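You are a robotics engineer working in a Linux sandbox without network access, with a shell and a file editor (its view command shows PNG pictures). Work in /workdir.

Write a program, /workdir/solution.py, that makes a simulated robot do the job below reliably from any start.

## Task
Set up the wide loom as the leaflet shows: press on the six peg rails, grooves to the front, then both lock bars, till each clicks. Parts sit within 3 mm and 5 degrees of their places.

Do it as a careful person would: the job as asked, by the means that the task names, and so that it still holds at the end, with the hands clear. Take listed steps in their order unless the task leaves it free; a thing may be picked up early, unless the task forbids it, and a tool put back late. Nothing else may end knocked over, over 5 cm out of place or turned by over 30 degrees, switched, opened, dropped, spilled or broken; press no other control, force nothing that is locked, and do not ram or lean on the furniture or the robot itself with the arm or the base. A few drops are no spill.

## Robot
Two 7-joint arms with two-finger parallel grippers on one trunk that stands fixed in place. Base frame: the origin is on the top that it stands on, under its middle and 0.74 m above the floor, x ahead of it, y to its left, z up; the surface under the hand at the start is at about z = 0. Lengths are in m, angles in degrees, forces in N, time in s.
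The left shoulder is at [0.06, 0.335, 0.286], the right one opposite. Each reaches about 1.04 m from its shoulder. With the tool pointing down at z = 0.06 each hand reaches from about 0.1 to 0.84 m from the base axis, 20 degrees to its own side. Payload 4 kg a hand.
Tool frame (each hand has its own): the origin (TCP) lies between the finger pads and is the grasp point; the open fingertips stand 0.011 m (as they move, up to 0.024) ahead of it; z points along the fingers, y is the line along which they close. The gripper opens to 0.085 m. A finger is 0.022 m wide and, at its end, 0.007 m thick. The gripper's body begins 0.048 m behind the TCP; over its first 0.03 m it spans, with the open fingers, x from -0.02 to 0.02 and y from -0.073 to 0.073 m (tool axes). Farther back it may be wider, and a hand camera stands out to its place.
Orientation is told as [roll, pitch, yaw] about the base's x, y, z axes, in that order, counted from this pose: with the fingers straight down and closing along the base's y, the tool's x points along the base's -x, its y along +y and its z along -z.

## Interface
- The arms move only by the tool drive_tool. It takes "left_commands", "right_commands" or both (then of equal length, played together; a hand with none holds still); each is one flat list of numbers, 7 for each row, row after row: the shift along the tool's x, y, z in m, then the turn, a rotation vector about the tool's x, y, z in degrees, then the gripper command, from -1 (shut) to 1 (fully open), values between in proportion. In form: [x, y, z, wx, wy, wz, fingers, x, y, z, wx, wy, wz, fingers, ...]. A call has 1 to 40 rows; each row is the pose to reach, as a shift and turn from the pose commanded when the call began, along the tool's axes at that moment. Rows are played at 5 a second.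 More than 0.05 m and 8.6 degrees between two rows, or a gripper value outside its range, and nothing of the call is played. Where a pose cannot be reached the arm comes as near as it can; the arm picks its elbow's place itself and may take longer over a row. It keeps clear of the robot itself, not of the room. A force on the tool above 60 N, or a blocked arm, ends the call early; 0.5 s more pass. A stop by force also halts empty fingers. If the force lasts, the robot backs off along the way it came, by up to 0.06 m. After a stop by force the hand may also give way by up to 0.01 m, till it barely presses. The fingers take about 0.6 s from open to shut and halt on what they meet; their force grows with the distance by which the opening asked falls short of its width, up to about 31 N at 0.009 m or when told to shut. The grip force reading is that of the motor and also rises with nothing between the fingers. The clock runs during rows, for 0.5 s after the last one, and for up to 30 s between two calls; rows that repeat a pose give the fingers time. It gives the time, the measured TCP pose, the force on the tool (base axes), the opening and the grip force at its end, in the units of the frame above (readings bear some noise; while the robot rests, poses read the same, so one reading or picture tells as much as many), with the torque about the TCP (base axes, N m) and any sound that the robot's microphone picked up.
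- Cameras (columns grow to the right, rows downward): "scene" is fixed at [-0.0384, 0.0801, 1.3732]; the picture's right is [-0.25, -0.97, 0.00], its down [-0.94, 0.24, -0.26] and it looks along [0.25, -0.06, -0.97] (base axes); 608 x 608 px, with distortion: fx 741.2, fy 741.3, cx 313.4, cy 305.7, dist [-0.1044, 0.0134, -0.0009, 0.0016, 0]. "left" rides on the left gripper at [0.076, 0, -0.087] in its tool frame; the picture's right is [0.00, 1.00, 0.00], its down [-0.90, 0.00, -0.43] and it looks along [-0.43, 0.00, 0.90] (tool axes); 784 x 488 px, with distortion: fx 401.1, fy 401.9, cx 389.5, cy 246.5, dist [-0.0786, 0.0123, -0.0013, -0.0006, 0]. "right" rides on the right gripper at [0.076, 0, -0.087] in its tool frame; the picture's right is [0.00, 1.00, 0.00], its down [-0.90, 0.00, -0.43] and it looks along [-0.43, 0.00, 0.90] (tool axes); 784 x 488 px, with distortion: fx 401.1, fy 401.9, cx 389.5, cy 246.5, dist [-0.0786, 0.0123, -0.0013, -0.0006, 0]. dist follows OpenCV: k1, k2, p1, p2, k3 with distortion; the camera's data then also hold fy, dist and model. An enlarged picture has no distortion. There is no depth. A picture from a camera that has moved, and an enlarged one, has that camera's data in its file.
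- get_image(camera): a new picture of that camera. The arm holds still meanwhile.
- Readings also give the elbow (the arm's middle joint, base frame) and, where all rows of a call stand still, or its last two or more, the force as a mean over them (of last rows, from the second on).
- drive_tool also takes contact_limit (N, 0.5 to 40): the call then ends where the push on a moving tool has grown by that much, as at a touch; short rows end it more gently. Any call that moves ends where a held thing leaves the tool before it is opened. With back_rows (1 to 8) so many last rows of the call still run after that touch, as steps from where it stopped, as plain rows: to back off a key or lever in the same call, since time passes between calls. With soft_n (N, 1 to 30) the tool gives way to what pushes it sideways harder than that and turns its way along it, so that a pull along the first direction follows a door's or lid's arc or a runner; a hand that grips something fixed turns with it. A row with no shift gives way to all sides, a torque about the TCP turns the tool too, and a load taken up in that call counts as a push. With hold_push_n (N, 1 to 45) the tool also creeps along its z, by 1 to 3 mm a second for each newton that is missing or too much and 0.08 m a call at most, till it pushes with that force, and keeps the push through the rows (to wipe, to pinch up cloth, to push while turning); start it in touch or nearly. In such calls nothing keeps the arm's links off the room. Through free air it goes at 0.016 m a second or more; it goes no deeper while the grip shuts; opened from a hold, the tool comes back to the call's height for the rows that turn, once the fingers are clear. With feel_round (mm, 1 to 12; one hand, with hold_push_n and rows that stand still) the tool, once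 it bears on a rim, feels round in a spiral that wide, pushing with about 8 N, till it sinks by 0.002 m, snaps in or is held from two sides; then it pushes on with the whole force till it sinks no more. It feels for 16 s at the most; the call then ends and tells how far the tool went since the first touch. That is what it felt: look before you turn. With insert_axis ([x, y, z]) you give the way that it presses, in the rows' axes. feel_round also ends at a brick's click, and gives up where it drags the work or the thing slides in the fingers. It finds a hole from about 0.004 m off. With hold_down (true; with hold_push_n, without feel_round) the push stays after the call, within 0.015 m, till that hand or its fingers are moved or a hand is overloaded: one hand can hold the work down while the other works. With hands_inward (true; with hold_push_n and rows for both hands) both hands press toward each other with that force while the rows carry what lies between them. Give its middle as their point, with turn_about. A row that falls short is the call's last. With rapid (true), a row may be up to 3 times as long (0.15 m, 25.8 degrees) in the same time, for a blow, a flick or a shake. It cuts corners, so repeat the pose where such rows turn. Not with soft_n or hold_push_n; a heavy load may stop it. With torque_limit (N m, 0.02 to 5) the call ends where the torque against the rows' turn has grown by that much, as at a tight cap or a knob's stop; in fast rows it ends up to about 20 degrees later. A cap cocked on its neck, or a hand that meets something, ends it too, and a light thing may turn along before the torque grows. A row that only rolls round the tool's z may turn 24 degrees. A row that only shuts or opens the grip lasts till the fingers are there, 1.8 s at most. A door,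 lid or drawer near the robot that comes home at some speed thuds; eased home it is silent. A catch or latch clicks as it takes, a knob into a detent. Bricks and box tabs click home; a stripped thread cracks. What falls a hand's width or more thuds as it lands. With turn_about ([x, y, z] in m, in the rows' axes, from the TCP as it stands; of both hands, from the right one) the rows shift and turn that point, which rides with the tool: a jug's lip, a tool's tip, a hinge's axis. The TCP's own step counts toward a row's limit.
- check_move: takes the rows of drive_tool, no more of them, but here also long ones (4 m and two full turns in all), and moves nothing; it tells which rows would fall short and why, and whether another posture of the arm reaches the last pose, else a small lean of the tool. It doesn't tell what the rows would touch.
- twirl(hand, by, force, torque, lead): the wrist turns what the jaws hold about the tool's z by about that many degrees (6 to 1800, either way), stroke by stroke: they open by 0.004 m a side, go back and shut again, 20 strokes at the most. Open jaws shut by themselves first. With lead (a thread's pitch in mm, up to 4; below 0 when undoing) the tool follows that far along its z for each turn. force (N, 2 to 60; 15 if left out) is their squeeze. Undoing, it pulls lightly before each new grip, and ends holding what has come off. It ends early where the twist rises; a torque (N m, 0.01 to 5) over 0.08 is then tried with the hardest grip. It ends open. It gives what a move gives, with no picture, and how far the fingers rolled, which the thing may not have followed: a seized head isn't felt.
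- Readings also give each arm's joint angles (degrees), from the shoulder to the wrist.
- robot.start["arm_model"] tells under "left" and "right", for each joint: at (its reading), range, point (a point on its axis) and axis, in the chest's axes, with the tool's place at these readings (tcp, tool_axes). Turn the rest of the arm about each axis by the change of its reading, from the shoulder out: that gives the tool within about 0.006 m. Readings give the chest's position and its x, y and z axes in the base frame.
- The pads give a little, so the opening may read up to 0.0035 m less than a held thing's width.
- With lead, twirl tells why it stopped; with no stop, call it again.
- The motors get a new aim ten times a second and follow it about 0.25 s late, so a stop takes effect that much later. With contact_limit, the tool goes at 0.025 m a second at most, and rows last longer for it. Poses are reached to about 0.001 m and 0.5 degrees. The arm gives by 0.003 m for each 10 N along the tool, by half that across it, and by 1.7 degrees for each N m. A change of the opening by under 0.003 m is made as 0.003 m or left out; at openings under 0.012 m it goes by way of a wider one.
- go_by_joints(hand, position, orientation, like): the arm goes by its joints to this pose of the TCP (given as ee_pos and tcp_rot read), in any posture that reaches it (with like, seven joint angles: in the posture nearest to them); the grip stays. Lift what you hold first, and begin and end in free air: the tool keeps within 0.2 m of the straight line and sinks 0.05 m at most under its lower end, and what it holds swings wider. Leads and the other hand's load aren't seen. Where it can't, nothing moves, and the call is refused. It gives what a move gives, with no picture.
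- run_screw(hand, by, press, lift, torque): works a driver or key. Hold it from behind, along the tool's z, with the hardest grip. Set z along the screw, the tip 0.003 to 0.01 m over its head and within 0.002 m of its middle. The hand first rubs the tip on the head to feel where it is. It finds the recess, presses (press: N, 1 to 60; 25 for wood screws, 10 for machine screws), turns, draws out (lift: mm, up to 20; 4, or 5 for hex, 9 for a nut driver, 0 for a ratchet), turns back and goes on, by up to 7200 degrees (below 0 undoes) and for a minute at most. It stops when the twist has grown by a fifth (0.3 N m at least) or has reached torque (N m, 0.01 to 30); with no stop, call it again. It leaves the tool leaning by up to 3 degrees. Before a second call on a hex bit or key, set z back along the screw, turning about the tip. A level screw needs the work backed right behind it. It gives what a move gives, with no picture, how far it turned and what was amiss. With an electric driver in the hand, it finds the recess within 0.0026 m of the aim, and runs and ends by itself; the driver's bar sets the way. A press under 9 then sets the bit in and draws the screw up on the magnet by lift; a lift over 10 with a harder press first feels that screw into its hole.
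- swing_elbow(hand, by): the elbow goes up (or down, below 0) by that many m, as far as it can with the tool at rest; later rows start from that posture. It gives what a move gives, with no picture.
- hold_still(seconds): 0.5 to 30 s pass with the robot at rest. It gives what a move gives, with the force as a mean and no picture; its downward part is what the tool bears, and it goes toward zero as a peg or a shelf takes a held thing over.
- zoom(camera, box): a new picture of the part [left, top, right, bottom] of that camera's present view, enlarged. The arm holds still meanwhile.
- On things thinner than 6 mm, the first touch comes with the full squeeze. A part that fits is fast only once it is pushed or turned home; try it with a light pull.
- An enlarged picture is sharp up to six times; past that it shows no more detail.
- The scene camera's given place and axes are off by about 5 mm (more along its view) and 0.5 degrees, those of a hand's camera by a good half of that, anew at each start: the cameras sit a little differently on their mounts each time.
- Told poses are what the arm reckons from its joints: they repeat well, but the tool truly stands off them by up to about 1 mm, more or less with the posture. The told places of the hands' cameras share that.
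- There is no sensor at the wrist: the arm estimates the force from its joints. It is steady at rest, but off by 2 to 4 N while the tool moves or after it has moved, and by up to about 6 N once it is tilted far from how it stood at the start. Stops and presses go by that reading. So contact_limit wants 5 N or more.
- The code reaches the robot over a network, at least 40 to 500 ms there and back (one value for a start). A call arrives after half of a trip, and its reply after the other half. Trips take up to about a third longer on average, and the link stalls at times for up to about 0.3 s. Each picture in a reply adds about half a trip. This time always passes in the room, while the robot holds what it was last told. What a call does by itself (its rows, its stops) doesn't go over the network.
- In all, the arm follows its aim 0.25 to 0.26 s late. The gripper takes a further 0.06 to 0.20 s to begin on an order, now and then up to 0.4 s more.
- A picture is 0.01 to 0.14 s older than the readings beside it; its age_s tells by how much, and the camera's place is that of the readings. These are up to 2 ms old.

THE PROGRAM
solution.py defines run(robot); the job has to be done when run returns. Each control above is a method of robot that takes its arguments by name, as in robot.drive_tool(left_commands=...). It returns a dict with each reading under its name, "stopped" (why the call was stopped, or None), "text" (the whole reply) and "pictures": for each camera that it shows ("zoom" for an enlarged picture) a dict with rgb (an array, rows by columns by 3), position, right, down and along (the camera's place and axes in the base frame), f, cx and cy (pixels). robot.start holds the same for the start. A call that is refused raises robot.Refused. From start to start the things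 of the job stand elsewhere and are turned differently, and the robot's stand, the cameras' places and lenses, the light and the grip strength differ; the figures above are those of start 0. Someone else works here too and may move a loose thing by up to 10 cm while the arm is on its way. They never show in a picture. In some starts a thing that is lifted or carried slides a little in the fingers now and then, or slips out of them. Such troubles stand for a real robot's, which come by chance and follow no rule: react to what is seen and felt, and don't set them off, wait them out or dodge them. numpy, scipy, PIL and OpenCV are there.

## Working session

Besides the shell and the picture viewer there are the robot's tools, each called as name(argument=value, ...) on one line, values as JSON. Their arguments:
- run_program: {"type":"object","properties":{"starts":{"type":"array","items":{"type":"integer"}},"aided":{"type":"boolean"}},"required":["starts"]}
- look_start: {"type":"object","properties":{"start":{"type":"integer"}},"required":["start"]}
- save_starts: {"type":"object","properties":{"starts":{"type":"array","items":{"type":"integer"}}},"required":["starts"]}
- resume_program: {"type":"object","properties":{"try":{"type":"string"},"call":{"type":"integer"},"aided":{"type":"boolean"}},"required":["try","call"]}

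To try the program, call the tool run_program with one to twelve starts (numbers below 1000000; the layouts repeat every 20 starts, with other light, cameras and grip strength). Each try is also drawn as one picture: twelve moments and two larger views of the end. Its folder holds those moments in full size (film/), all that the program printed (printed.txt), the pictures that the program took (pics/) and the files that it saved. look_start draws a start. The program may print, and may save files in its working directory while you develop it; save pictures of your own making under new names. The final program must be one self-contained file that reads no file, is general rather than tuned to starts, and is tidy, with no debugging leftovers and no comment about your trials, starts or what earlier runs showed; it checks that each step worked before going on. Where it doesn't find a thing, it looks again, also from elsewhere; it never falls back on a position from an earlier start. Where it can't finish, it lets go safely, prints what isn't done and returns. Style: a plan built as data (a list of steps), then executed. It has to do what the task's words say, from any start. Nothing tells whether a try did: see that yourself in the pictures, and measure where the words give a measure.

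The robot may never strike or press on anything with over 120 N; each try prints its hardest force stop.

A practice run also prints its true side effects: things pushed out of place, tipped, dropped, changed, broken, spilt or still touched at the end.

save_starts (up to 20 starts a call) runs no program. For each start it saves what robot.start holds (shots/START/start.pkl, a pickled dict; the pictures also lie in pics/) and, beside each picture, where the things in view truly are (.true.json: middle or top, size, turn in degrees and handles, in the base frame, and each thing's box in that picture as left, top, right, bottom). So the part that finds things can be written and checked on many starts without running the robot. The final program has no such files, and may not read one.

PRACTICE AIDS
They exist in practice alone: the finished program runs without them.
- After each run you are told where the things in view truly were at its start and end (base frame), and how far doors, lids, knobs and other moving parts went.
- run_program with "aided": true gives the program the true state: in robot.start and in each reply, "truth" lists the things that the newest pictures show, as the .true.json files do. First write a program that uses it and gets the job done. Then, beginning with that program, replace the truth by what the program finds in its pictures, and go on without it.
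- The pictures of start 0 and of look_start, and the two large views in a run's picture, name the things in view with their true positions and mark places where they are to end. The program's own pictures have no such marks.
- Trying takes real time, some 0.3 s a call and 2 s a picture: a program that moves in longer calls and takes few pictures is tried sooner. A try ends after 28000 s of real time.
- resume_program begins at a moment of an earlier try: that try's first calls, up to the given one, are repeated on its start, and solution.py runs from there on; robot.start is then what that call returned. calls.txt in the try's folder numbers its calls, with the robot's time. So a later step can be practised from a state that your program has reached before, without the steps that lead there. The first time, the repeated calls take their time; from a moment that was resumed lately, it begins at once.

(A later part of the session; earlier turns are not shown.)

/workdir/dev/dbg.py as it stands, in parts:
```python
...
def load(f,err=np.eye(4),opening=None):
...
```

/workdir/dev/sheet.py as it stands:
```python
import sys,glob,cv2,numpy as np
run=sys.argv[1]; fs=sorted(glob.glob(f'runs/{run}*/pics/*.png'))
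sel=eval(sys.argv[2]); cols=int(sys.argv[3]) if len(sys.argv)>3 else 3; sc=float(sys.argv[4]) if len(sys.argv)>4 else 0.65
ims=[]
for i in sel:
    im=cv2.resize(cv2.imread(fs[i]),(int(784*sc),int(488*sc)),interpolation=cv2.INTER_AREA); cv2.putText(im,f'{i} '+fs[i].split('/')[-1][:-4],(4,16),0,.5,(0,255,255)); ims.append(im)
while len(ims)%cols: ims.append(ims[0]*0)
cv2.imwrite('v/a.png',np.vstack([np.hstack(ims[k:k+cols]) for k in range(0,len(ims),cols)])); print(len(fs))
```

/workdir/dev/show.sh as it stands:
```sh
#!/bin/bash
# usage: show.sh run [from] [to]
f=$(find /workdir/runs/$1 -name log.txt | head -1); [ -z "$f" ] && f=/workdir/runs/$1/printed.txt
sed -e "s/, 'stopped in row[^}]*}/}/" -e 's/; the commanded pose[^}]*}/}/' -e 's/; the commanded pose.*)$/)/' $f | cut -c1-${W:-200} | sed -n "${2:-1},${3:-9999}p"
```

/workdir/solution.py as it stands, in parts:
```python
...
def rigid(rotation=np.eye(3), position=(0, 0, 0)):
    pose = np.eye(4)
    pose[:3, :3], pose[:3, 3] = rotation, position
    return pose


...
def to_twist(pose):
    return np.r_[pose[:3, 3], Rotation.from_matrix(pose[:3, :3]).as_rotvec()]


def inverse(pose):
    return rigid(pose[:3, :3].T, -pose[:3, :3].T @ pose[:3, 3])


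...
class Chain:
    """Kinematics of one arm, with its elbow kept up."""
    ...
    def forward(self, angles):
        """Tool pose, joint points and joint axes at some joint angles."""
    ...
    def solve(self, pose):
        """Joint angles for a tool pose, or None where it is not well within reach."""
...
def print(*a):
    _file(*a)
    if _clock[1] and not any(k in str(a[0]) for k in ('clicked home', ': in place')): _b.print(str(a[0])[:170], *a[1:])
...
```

View /workdir/v/a.png

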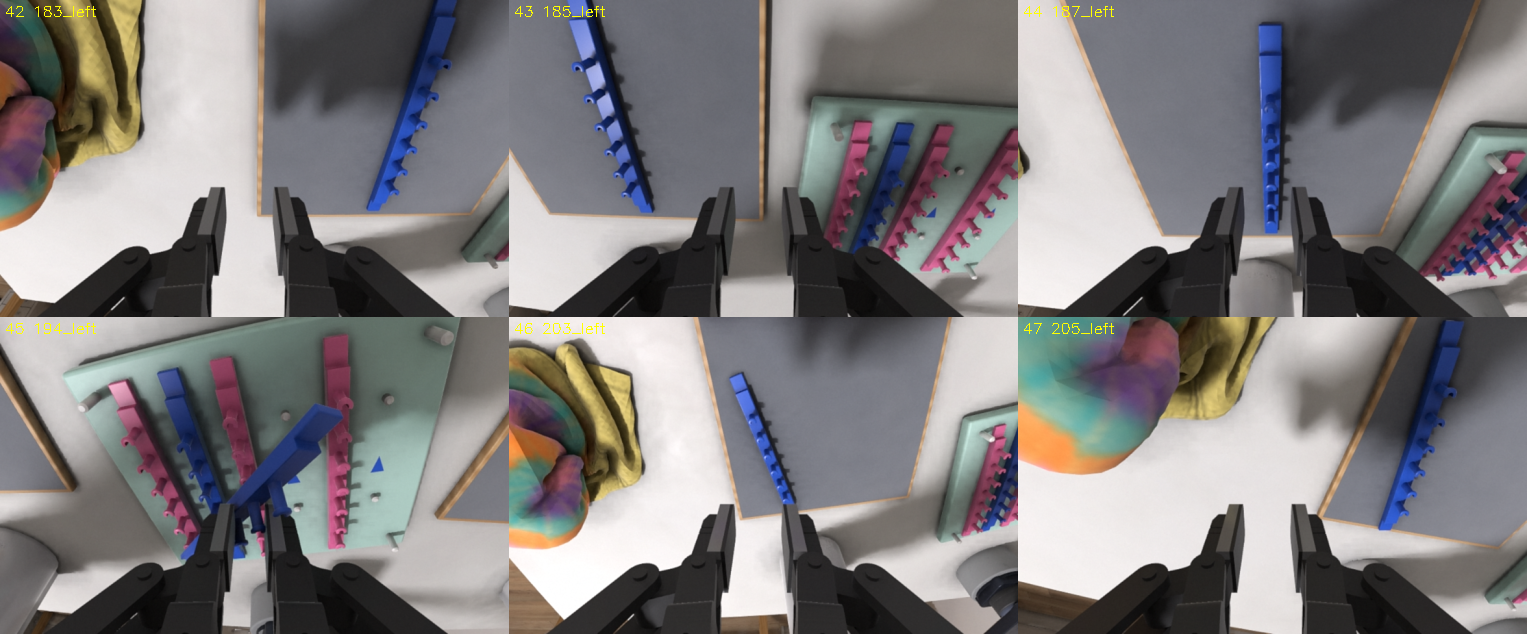

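```bash
cd /workdir && cat > dev/t7.py <<'E'
import sys; sys.path.insert(0,'/workdir')
import pickle, numpy as np, time
import solution
from solution import *
data, model, ax, pos = pickle.load(open('runs/014_start0/ik.pkl','rb'))
ch = Chain(model['left'], rigid(np.array(ax,float).T, pos))
np.set_printoptions(precision=1, suppress=True, linewidth=200)
solution.ELBOW_SWING=0.0
print(ch.upper_arm, ch.forearm, ch.limits.tolist())
for _, q0, p0, poses, q1, p1 in [d for d in data if d[0]=='play' and abs(d[4][2])>35]:
    p=ch.forward(q1)[0]
    n=ch.solve(p)
    if n is None: print(q1,'none'); continue
    mid=ch.forward((q1+n)/2)[0]
    print(q1, n, (mid-p)[:3,3]*1e3, np.degrees(np.linalg.norm(to_twist(inverse(p)@mid)[3:])).round(1))
t=time.time()
for i in range(1000): ch.forward(q1)
print(time.time()-t)
E
python3 dev/t7.py
```

```text
0.42077403540790687 0.31440406280097843 [[-175.0, 175.0], [-126.0, 126.0], [-175.0, 175.0], [2.0, 145.0], [-175.0, 175.0], [-117.0, 117.0], [-175.0, 175.0]]
[ 20.4  28.2 -56.8 127.8  62.8  49.3  47.7] [ 63.1  16.9   0.  129.1  38.   29.8  73.2] [ -9.3  14.7 -16.4] 4.9
[ 19.8  28.  -54.2 124.9  54.1  54.   36.3] [ 60.4  17.7   0.  126.2  31.1  37.8  61. ] [ -8.4  11.9 -12.7] 4.2
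[ 16.9  26.5 -50.3 123.4  46.1  55.2  26.7] [ 55.   17.8   0.  124.6  25.4  42.7  49.7] [-7.1  8.8 -9.3] 3.3
[ 12.7  25.5 -46.  121.4  37.9  56.4  18.7] [ 47.6  18.3   0.  122.6  19.2  47.3  40. ] [-6.2  6.2 -7. ] 2.6
[  7.1  23.5 -41.5 121.   30.5  55.6  11.1] [ 39.1  17.8   0.  122.1  14.3  49.5  30.1] [-4.9  4.1 -5.1] 1.9
[  1.6  21.9 -36.4 120.8  24.   55.    3.6] [ 30.   17.5   0.  121.8  10.3  51.1  19.9] [-3.8  2.5 -3.6] 1.4
[-33.3  10.9 -37.1 137.6  11.6  34.1  22.4] [ -0.5   7.9   0.  138.6  -0.2  33.4  36. ] [-2.7  1.1 -2.2] 0.8
[-32.7  12.1 -42.7 137.5  14.   34.3  36.5] [  4.7   8.1   0.  138.6  -0.6  33.3  53.3] [-3.9  1.9 -3.2] 1.2
[-31.3  14.2 -49.7 137.1  19.3  34.9  45.6] [ 11.4   8.5   0.  138.3   0.2  32.9  67.5] [-6.1  3.3 -5.1] 1.9
[-29.8  17.  -55.4 136.   23.5  36.7  58.1] [ 16.6   9.2   0.  137.3  -0.2  33.6  85.3] [-9.   5.3 -7.4] 2.8
[-27.   20.2 -60.1 135.3  29.1  37.8  68.6] [ 21.9  10.2   0.  136.7  -0.2  33.  102. ] [-12.8   7.9 -10.2] 4.0
[-23.4  23.9 -64.6 133.6  34.2  41.2  78.9] [ 27.4  11.2   0.  135.    0.6  34.  117.4] [-17.   11.5 -13.5] 5.4
[-20.6  28.9 -69.  131.8  39.7  44.5  91.3] [ 31.2  12.7   0.  133.3  -0.3  34.2 136.8] [-24.   16.4 -18. ] 7.5
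[-19.9  30.7 -71.3 131.6  42.2  45.9  94.4] [ 32.8  12.8   0.  133.1  -0.2  33.9 142.6] [-27.2  19.  -20. ] 8.5
[ -5.8  13.9 -44.  127.   13.8  43.9 117.5] [ 31.7   9.4   0.  128.1  -0.1  42.7 133.3] [-2.8  3.3 -4.6] 1.4
[  38.9   55.    40.1  100.4  -45.8  103.9 -114.7] [  14.1   49.     0.    99.3  -31.5   86.4 -136.1] [-6.3  6.1 -4.8] 2.8
[  44.9   51.4   40.9   95.8  -32.3   99.6 -109.3] [  20.4   45.6    0.    94.9  -16.7   88.6 -132.8] [-6.1  5.9 -4. ] 2.7
[  51.4   44.9   41.2   98.9  -19.9   89.7 -100.7] [  25.8   39.6    0.    97.8   -3.9   84.5 -124.4] [-5.9  4.8 -4.3] 2.6
[ 56.9  36.   41.  108.   -9.2  75.  -91.1] [  29.2   31.2    0.   106.9    6.8   74.7 -113.5] [-6.3  3.5 -3.6] 2.3
[ 59.   24.4  40.4 119.7   1.5  58.8 -79.7] [ 28.5  21.2   0.  118.6  15.6  61.2 -98.6] [-4.6  2.3 -4.2] 1.7
[ 51.9  12.7  39.1 129.6   8.8  45.4 -59.1] [ 18.9  11.3   0.  128.6  18.7  47.7 -71.9] [-2.4  1.  -2.6] 0.8
[ 44.8  18.5  65.8 141.5   4.3  22.6 -73.8] [  -7.8   11.4    0.   139.9   41.1   30.8 -116.8] [-15.8  -6.1 -13.6] 4.6
[ 32.5  11.1  56.  144.    9.8  16.4 -53.5] [-15.4   8.4   0.  142.6  39.4  21.4 -86.9] [-6.7 -2.8 -6.9] 2.1
0.04484152793884277
```

```bash
cd /workdir && for r in 013_start6 013_start13 013_start17; do echo == $r; grep -n -E "^[a-z]|pick|REPLY|straighten" runs/$r/log.txt | grep -v -E "in place|clicked" | cut -c1-210; done
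```

```text
== 013_start6
3:  16#6 straighten right [93.1, 46.9, 50.1, 77.4, -36.1, 72.0, -79.0] <271.6 181.3 160.2|y142.2 p-0.1 r179.9> True
26:  86#37 straighten left [-51.5, 20.8, 5.8, 97.8, -2.5, 61.7, 2.9] <300.9 680.0 218.9|y-124.7 p0.2 r179.8> True
29:  93#42 pick right [m1.00 q0.05 n320] <-1.1 -1.2 -0.0|y-0.1 p0.0 r0.0> <0.0 18.0 25.3|y-90.0 p0.0 r180.0> 0.012 0 0.2214
54:moving a pink part to a better place
55:  166#76 pick left [m0.96 q0.16 n242] <-0.1 7.3 0.0|y0.1 p-0.0 r0.0> <-0.0 80.0 -16.5|y90.0 p0.0 r-0.0> 0.012 1.52 2.755
56:press on the pink rail in lane 3: a pink part is not under the hand as expected
61:moving a pink part to a better place
62:  183#85 pick left [m0.96 q0.18 n304] <-0.1 -2.8 -0.0|y0.1 p0.0 r0.0> <0.0 10.0 -18.5|y90.0 p0.0 r-0.0> 0.012 1.4 3.042
67:  232#101 straighten left [-44.2, 20.6, 16.1, 98.2, -6.4, 62.1, 6.8] <298.5 680.4 221.7|y-124.5 p0.0 r180.0> True
70:  244#106 pick right [m1.00 q0.06 n323] <1.4 1.3 -0.0|y0.0 p-0.0 r-0.0> <0.0 18.0 25.3|y-90.0 p0.0 r180.0> 0.012 0 0.5268
92:  312#136 pick left [m1.00 q0.12 n295] <-0.0 0.3 -0.0|y0.0 p0.0 r-0.0> <0.0 -18.0 25.3|y90.0 p0.0 r180.0> 0.012 0 0.3766
108:  364#160 pick right [m1.00 q0.07 n318] <-1.3 -1.7 -0.0|y-0.1 p0.0 r0.0> <0.0 18.0 25.3|y-90.0 p0.0 r180.0> 0.012 0 0.2277
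130:  428#191 pick left [m0.90 q0.27 n296] <-0.2 0.1 -0.0|y0.0 p0.0 r0.0> <0.0 18.0 25.3|y-90.0 p0.0 r180.0> 0.012 0 1.723
147:moving a blue part to a better place
148:  477#215 pick left [m0.81 q0.79 n259] <2.5 2.8 0.5|y-0.8 p0.1 r0.1> <-0.0 10.0 41.5|y-90.0 p0.0 r180.0> 0.008 1.4 2.541
155:  505#231 pick left [m0.00 q2.25 n297] <0.0 0.0 0.0|y-0.0 p0.0 r0.0> <0.0 18.0 25.3|y-90.0 p0.0 r180.0> 0.012 0 0.9614
156:press on the blue rail in lane 6: a blue part is not under the hand as expected
158:press on the blue rail in lane 6: a blue part is no longer where it was
164:  520#242 pick left [m0.95 q0.18 n289] <-0.1 -0.3 -0.0|y0.0 p0.0 r0.0> <0.0 20.9 26.5|y-90.0 p0.0 r173.0> 0.012 0.42 1.019
181:  572#266 pick left [m0.99 q0.16 n325] <-0.2 -0.4 -0.0|y0.1 p-0.0 r0.0> <0.0 -22.0 36.8|y90.0 p0.0 r180.0> 0.01 1.008 1.287
199:  622#290 pick left [m0.96 q0.16 n326] <-0.1 0.2 -0.0|y0.1 p0.0 r-0.0> <0.0 22.0 36.8|y-90.0 p0.0 r180.0> 0.01 1.008 1.421
223:cpu 21.1 elbow [-0.3711, 0.435]
== 013_start13
1:  8#3 straighten left [-36.6, 21.5, 26.4, 98.7, -10.8, 62.3, 11.0] <300.7 679.3 219.3|y-124.6 p0.2 r180.0> True
15:  52#23 straighten left [-0.6, 52.9, -89.3, 114.1, 55.4, 75.4, 46.9] <290.2 58.1 160.2|y24.5 p0.2 r180.0> True
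20:  65#30 straighten left [77.1, 21.7, 32.7, 118.3, -16.7, 44.1, -88.6] <279.4 47.3 140.0|y-125.5 p0.2 r179.9> True
27:  79#36 straighten left [-51.6, 20.4, 5.8, 98.3, -2.3, 61.4, 2.3] <298.7 679.7 219.6|y-124.2 p0.0 r180.0> True
35:standing up a pink part
36:  110#51 pick left [m0.86 q0.67 n449] <0.1 2.5 -1.4|y0.1 p-0.2 r0.1> <-16.0 40.0 21.8|y180.0 p0.0 r-90.0> 0.048 0 2.844
43:  157#71 pick left [m1.00 q0.04 n307] <1.0 -2.7 -0.0|y0.1 p-0.0 r-0.0> <0.0 -18.0 25.3|y90.0 p0.0 r180.0> 0.012 0 0.4993
59:  205#96 pick right [m1.00 q0.07 n302] <-0.1 -1.2 0.0|y-0.0 p-0.1 r0.0> <0.0 20.9 26.5|y-90.0 p0.0 r173.0> 0.012 0.42 0.5704
75:  261#123 pick right [m1.00 q0.06 n307] <1.3 -2.5 -0.0|y-0.0 p0.0 r-0.0> <0.0 18.0 25.3|y-90.0 p0.0 r180.0> 0.012 0 0.5222
95:  311#150 pick right [m1.00 q0.06 n302] <-0.2 -0.9 0.0|y-0.0 p-0.0 r0.0> <0.0 20.9 26.5|y-90.0 p0.0 r173.0> 0.012 0.42 0.5677
111:  367#177 pick right [m0.93 q0.20 n309] <1.2 -2.5 -0.0|y-0.0 p0.0 r0.0> <0.0 18.0 25.3|y-90.0 p0.0 r180.0> 0.012 0 0.9853
130:  428#207 pick right [m0.95 q0.17 n312] <1.2 -2.2 -0.0|y-0.0 p0.0 r0.0> <0.0 18.0 25.3|y-90.0 p0.0 r180.0> 0.012 0 1.612
149:  475#232 straighten right [-39.2, 29.6, -77.7, 132.1, 40.4, 49.0, 32.0] <304.1 -248.4 140.3|y-82.0 p0.0 r179.6> True
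152:  485#237 pick right [m0.96 q0.18 n338] <0.1 -0.4 0.0|y0.0 p-0.1 r-0.0> <0.0 22.0 36.8|y-90.0 p0.0 r180.0> 0.01 1.008 1.208
179:  539#268 straighten right [-0.6, 13.9, 25.7, 108.9, -7.0, 59.0, 8.3] <399.7 -461.3 220.3|y159.0 p-0.1 r179.8> True
183:  552#275 pick left [m0.98 q0.11 n334] <-0.3 0.2 -0.0|y0.1 p-0.1 r-0.0> <0.0 -22.0 36.8|y90.0 p0.0 r180.0> 0.01 1.008 1.201
208:cpu 18.7 elbow [-0.466, 0.4141]
== 013_start17
1:  9#3 straighten left [-33.1, 22.1, 31.2, 98.4, -12.4, 63.1, 12.6] <300.6 680.8 220.8|y-124.5 p-0.2 r179.9> True
2:  12#4 straighten right [-31.6, 21.4, -72.4, 88.2, 20.4, 85.3, 138.7] <412.0 -203.6 346.9|y0.1 p0.0 r180.0> True
16:  60#24 straighten left [10.3, 56.5, -91.8, 112.6, 58.1, 78.9, 45.4] <243.0 12.4 160.5|y14.2 p-0.3 r-179.8> True
21:  75#31 straighten left [88.6, 23.5, 35.4, 116.1, -18.8, 46.3, -87.0] <231.4 4.1 140.7|y-135.1 p-0.3 r179.9> True
28:  90#37 straighten left [-46.5, 20.7, 12.4, 98.0, -4.7, 62.1, 5.0] <300.1 679.7 220.5|y-124.6 p-0.2 r179.7> True
32:  105#44 pick right [m1.00 q0.05 n307] <0.1 0.1 0.0|y-0.0 p0.0 r0.0> <0.0 -18.0 25.3|y90.0 p0.0 r180.0> 0.012 0 1.482
49:  158#68 pick right [m1.00 q0.04 n306] <-0.3 0.2 0.0|y-0.0 p0.0 r0.0> <0.0 -18.0 25.3|y90.0 p0.0 r180.0> 0.012 0 0.6933
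63:  202#87 straighten right [2.3, 17.1, 37.3, 106.9, -11.8, 60.0, 13.2] <400.0 -500.5 218.6|y153.4 p0.1 r179.9> True
67:  215#94 pick left [m1.00 q0.03 n300] <0.2 -0.4 -0.0|y0.0 p0.0 r0.0> <0.0 18.0 25.3|y-90.0 p0.0 r180.0> 0.012 0 0.2661
83:  274#119 pick right [m0.99 q0.07 n314] <0.0 0.1 0.1|y-0.0 p0.0 r-0.0> <0.0 -15.1 26.5|y90.0 p0.0 r-173.0> 0.012 0.42 2.273
101:  330#146 pick left [m0.94 q0.19 n302] <0.1 -0.1 -0.0|y-0.0 p0.0 r0.0> <0.0 18.0 25.3|y-90.0 p0.0 r180.0> 0.012 0 0.4043
103:  340#151 REPLY left {'stopped': 'stopped in row 6 (left hand): the held thing left the tool; the commanded pose is now the measured one'} [0.2975, 0.1403, 0.0931] [3.1, 29.8, -47.7, 128.8, 38.9, 36.6, -43.
104:press on the blue rail in lane 4: the blue part slipped out of the fingers
110:  352#160 pick left [m1.00 q0.04 n303] <-0.1 -0.2 -0.0|y-0.1 p0.0 r0.0> <0.0 18.0 25.3|y-90.0 p0.0 r180.0> 0.012 0 0.3572
127:  402#184 pick left [m0.96 q0.16 n300] <0.2 0.2 -0.0|y0.0 p0.0 r0.0> <0.0 18.0 25.3|y-90.0 p0.0 r180.0> 0.012 0 0.4742
142:  446#205 straighten left [-38.7, 35.7, -78.4, 127.8, 45.1, 53.8, 21.5] <333.7 249.1 139.8|y90.8 p0.0 r-180.0> True
145:  457#210 pick left [m0.99 q0.10 n347] <0.0 0.2 0.0|y0.1 p0.0 r0.0> <0.0 -14.1 38.0|y90.0 p0.0 r-173.0> 0.01 0.9671 1.211
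160:  502#230 straighten left [-23.7, 24.5, 45.4, 98.9, -18.9, 64.7, 19.0] <299.8 679.8 220.7|y-124.2 p-0.1 r179.8> True
164:  518#237 pick right [m1.00 q0.08 n339] <0.2 -0.3 -0.1|y0.1 p0.0 r0.0> <0.0 22.0 36.8|y-90.0 p0.0 r180.0> 0.01 1.008 1.27
187:  563#257 straighten right [-6.0, 15.9, 26.5, 106.4, -8.4, 59.4, 9.6] <401.4 -500.3 219.9|y153.7 p-0.2 r-179.9> True
189:cpu 14.3 elbow [-0.5551, 0.5239]
```

```bash
cd /workdir && dev/show.sh 013_start6 44 66; dev/show.sh 013_start6 142 165; python3 - <<'E'
import json,glob
t=json.load(open(glob.glob('/workdir/shots/6/**/*scene*.true.json',recursive=True)[0]))
for x in t['things']: print(x['name'],x['centre'],x['size'],x['yaw'],x['tilt'])
E
```

```text
  129#58 press 1.4 [-0.2, -4.5, 10.8] 0
  132#59 press 1.5 [-0.2, -6.4, 14.8] 0
  134#60 press 1.5 [-0.5, -7.8, 18.2] 0
  135#61 press 1.5 [-0.8, -9.2, 21.6] 0
  136#62 press 2.3 [-1.3, -9.6, 23.1] 1
pink rail in lane 1: clicked home
  152#70 examining [m0.63 q0.95 n333] <-0.7 -1.9 5.3|y-0.6 p-2.2 r-1.6>
  156#72 examining [m0.58 q1.00 n335] <-3.4 -1.9 0.5|y-0.5 p0.1 r18.3>
  160#74 examining [m0.62 q0.92 n323] <2.1 -1.0 7.4|y-0.2 p-0.3 r8.9>
  160#74 examined pink 2 0 <304.0 398.4 16.9|y-83.3 p0.2 r179.9>
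moving a pink part to a better place
  166#76 pick left [m0.96 q0.16 n242] <-0.1 7.3 0.0|y0.1 p-0.0 r0.0> <-0.0 80.0 -16.5|y90.0 p0.0 r-0.0> 0.012 1.52 2.755
press on the pink rail in lane 3: a pink part is not under the hand as expected
  170#79 examining [m0.61 q0.97 n330] <0.1 2.1 1.1|y-0.4 p-0.6 r-8.6>
  173#81 examining [m0.58 q0.99 n346] <0.5 1.3 2.0|y0.6 p-0.8 r6.9>
  177#83 examining [m0.68 q0.78 n329] <2.0 0.3 5.1|y0.2 p-0.4 r0.0>
  177#83 examined pink 2 0 <307.1 398.8 17.2|y-83.3 p0.2 r-177.9>
moving a pink part to a better place
  183#85 pick left [m0.96 q0.18 n304] <-0.1 -2.8 -0.0|y0.1 p0.0 r0.0> <0.0 10.0 -18.5|y90.0 p0.0 r-0.0> 0.012 1.4 3.042
  190#88 grip 0.0119 [0.0002, 0.0002, 0.001] [-0.1, -1.1, 6.1]
  218#97 plate [m0.83 q0.60 n463] <298.1 217.7 16.0|y-2.2 p-0.0 r-0.1>
  218#97 new pink [m0.99 q0.04 n195] <329.4 -24.6 4.1|y-86.2 p-0.9 r0.5>
  225#99 examining [m0.89 q0.59 n387] <-0.0 -0.5 5.5|y0.5 p2.1 r-0.2>
  460#205 press 1.6 [-2.5, -2.5, 22.4] 5
blue rail in lane 4: clicked home
  471#211 examining [m0.78 q0.60 n348] <3.2 5.0 5.3|y-0.5 p-0.7 r-4.7>
  474#213 examining [m0.78 q0.69 n359] <0.1 5.6 5.5|y0.7 p-1.0 r1.3>
  474#213 examined blue 2 65 <293.5 467.0 1.5|y-82.5 p-1.5 r9.9>
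moving a blue part to a better place
  477#215 pick left [m0.81 q0.79 n259] <2.5 2.8 0.5|y-0.8 p0.1 r0.1> <-0.0 10.0 41.5|y-90.0 p0.0 r180.0> 0.008 1.4 2.541
  484#218 grip 0.0076 [0.0004, 0.0003, 0.0001] [0.3, -2.7, 3.2]
  496#225 plate [m0.78 q0.68 n624] <297.8 217.3 15.5|y-2.1 p0.0 r-0.1>
  496#225 new blue [m0.96 q0.12 n220] <287.5 524.6 7.5|y-83.4 p0.1 r-0.4>
  499#227 examining [m0.92 q0.33 n354] <0.5 -0.2 -0.4|y-0.3 p-0.4 r-0.7>
  502#229 examining [m0.76 q0.71 n357] <-0.2 0.1 -0.7|y0.3 p-0.3 r0.0>
  502#229 examined blue 2 57 <287.9 524.4 8.0|y-83.5 p0.0 r0.0>
  505#231 pick left [m0.00 q2.25 n297] <0.0 0.0 0.0|y-0.0 p0.0 r0.0> <0.0 18.0 25.3|y-90.0 p0.0 r180.0> 0.012 0 0.9614
press on the blue rail in lane 6: a blue part is not under the hand as expected
  509#234 examining [m0.00 q2.25 n360] <0.0 0.0 0.0|y-0.0 p0.0 r0.0>
press on the blue rail in lane 6: a blue part is no longer where it was
  512#236 plate [m0.85 q0.49 n648] <298.0 217.4 15.7|y-2.0 p0.1 r-0.2>
  512#236 new blue [m0.93 q0.27 n177] <302.0 457.8 7.5|y-69.9 p-0.8 r-0.7>
  514#238 examining [m0.89 q0.35 n360] <0.1 0.2 -0.4|y-0.2 p-0.2 r0.1>
  517#240 examining [m0.76 q0.68 n357] <-0.4 -0.2 -0.8|y0.2 p-0.3 r-0.3>
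  517#240 examined blue 2 77 <302.3 458.3 8.0|y-69.7 p0.0 r0.0>
  520#242 pick left [m0.95 q0.18 n289] <-0.1 -0.3 -0.0|y0.0 p0.0 r0.0> <0.0 20.9 26.5|y-90.0 p0.0 r173.0> 0.012 0.42 1.019
  526#245 grip 0.0119 [-0.0002, 0.0003, 0.0005] [0.7, -0.5, 3.1]
wide loom plate [0.297, 0.219, 0.017] [0.22, 0.2, 0.033] -2.0 0
pink peg rail [0.304, 0.4, 0.019] [0.012, 0.178, 0.023] -83.0 0
blue peg rail [0.289, 0.529, 0.019] [0.012, 0.178, 0.023] -83.0 0
pink peg rail [0.327, -0.023, 0.019] [0.012, 0.178, 0.023] -85.0 0
blue peg rail [0.296, 0.464, 0.019] [0.012, 0.178, 0.023] -83.0 0
pink peg rail [0.322, 0.041, 0.019] [0.012, 0.178, 0.023] -85.0 0
blue peg rail [0.332, -0.088, 0.019] [0.012, 0.178, 0.023] -85.0 0
purple lock bar [0.428, 0.48, 0.021] [0.204, 0.014, 0.026] -83.0 0
purple lock bar [0.459, -0.013, 0.021] [0.204, 0.014, 0.026] -85.0 0
right rail board [0.355, -0.021, 0.004] [0.22, 0.26, 0.008] -85.0 0Traceback (most recent call last):
  File "<stdin>", line 3, in <module>
KeyError: 'size'
```

```bash
cd /workdir && dev/show.sh 013_start6 1 30;  ls runs/013_start6/pics/*.png | xargs -n1 basename | cat -n | awk '{printf "%d:%s ",$1-1,$2}' | cut -c1-600; python3 dev/sheet.py 013_start6 "[14,15,16,22,23,24]" 3 0.65
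```

```text
  8#4 plate [m0.83 q0.48 n563] <291.1 217.9 21.1|y-2.2 p0.1 r-0.1>
  16#6 sighting [m0.84 q0.48 n556]
  16#6 straighten right [93.1, 46.9, 50.1, 77.4, -36.1, 72.0, -79.0] <271.6 181.3 160.2|y142.2 p-0.1 r179.9> True
  23#9 sighting [m0.88 q0.38 n601]
  27#11 sighting [m0.86 q0.46 n592]
  31#13 sighting [m0.82 q0.48 n556]
  31#13 mount right <1.8 2.7 7.1|y-0.0 p-0.1 r-0.0> <296.9 219.6 16.0|y-2.2 p0.0 r0.0> 0.3192
  36#15 new pink [m1.00 q0.17 n182] <321.3 41.8 6.0|y-85.7 p-1.0 r-0.2>
  36#15 new pink [m0.93 q0.26 n141] <326.7 -22.5 7.1|y-85.6 p-0.1 r0.8>
  36#15 new blue [m0.95 q0.27 n175] <331.8 -88.9 5.2|y-86.2 p-1.0 r-3.5>
  36#15 new purple [m1.00 q0.08 n235] <459.9 -12.1 7.9|y4.5 p0.1 r-2.3>
  40#17 board [m0.96 q0.50 n340] <355.0 -20.1 7.8|y-85.5 p0.0 r-0.1>
  47#20 plate [m0.82 q0.58 n514] <296.3 216.2 10.7|y-1.8 p0.0 r-0.3>
  54#22 sighting [m0.83 q0.53 n519]
  57#24 sighting [m0.84 q0.44 n590]
  61#26 sighting [m0.82 q0.52 n553]
  65#28 sighting [m0.79 q0.60 n606]
  65#28 mount left <0.4 0.9 -6.5|y0.2 p-0.1 r-0.1> <298.0 217.4 16.0|y-2.0 p0.0 r0.0> 0.468
  68#30 new pink [m0.99 q0.07 n139] <305.7 399.5 19.6|y-83.4 p-0.4 r171.5>
  68#30 new blue [m0.99 q0.10 n173] <293.3 464.0 2.4|y-83.2 p-1.1 r1.1>
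  68#30 new blue [m0.67 q0.95 n191] <290.2 527.6 8.6|y-83.4 p0.0 r0.7>
  68#30 new purple [m0.97 q0.16 n188] <429.4 478.8 8.5|y-173.4 p0.0 r0.6>
  72#32 new blue [m0.94 q0.34 n157] <287.4 525.6 3.1|y-83.6 p-1.2 r-1.0>
  72#32 board [m0.96 q1.30 n325] <325.1 466.8 7.8|y-83.4 p0.1 r-0.1>
  79#35 examining [m0.91 q0.31 n373] <2.6 0.8 -0.7|y-0.1 p-0.2 r0.5>
  86#37 straighten left [-51.5, 20.8, 5.8, 97.8, -2.5, 61.7, 2.9] <300.9 680.0 218.9|y-124.7 p0.2 r179.8> True
  91#40 examining [m0.89 q0.36 n386] <0.3 0.2 -0.3|y0.1 p-0.2 r-0.2>
  91#40 examined pink 2 128 <328.3 -23.5 8.0|y-85.5 p0.0 r0.0>
  93#42 pick right [m1.00 q0.05 n320] <-1.1 -1.2 -0.0|y-0.1 p0.0 r0.0> <0.0 18.0 25.3|y-90.0 p0.0 r180.0> 0.012 0 0.2214
  100#45 grip 0.0119 [-0.0003, 0.0011, 0.0006] [-0.1, -1.3, 1.1]
0:000_left.png 1:000_right.png 2:000_scene.png 3:001_scene.png 4:005_right.png 5:008_right.png 6:012_right.png 7:014_right.png 8:017_right.png 9:020_right.png 10:022_right.png 11:026_left.png 12:029_left.png 13:031_left.png 14:034_left.png 15:036_left.png 16:039_left.png 17:041_left.png 18:045_left.png 19:052_right.png 20:055_right.png 21:063_right.png 22:065_right.png 23:067_right.png 24:091_left.png 25:093_left.png 26:095_left.png 27:098_left.png 28:101_left.png 29:103_left.png 30:106_left.png 31:108_left.png 32:123_left.png 33:126_left.png 34:132_right.png 35:134_right.png 36:141_right.png 
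78
```

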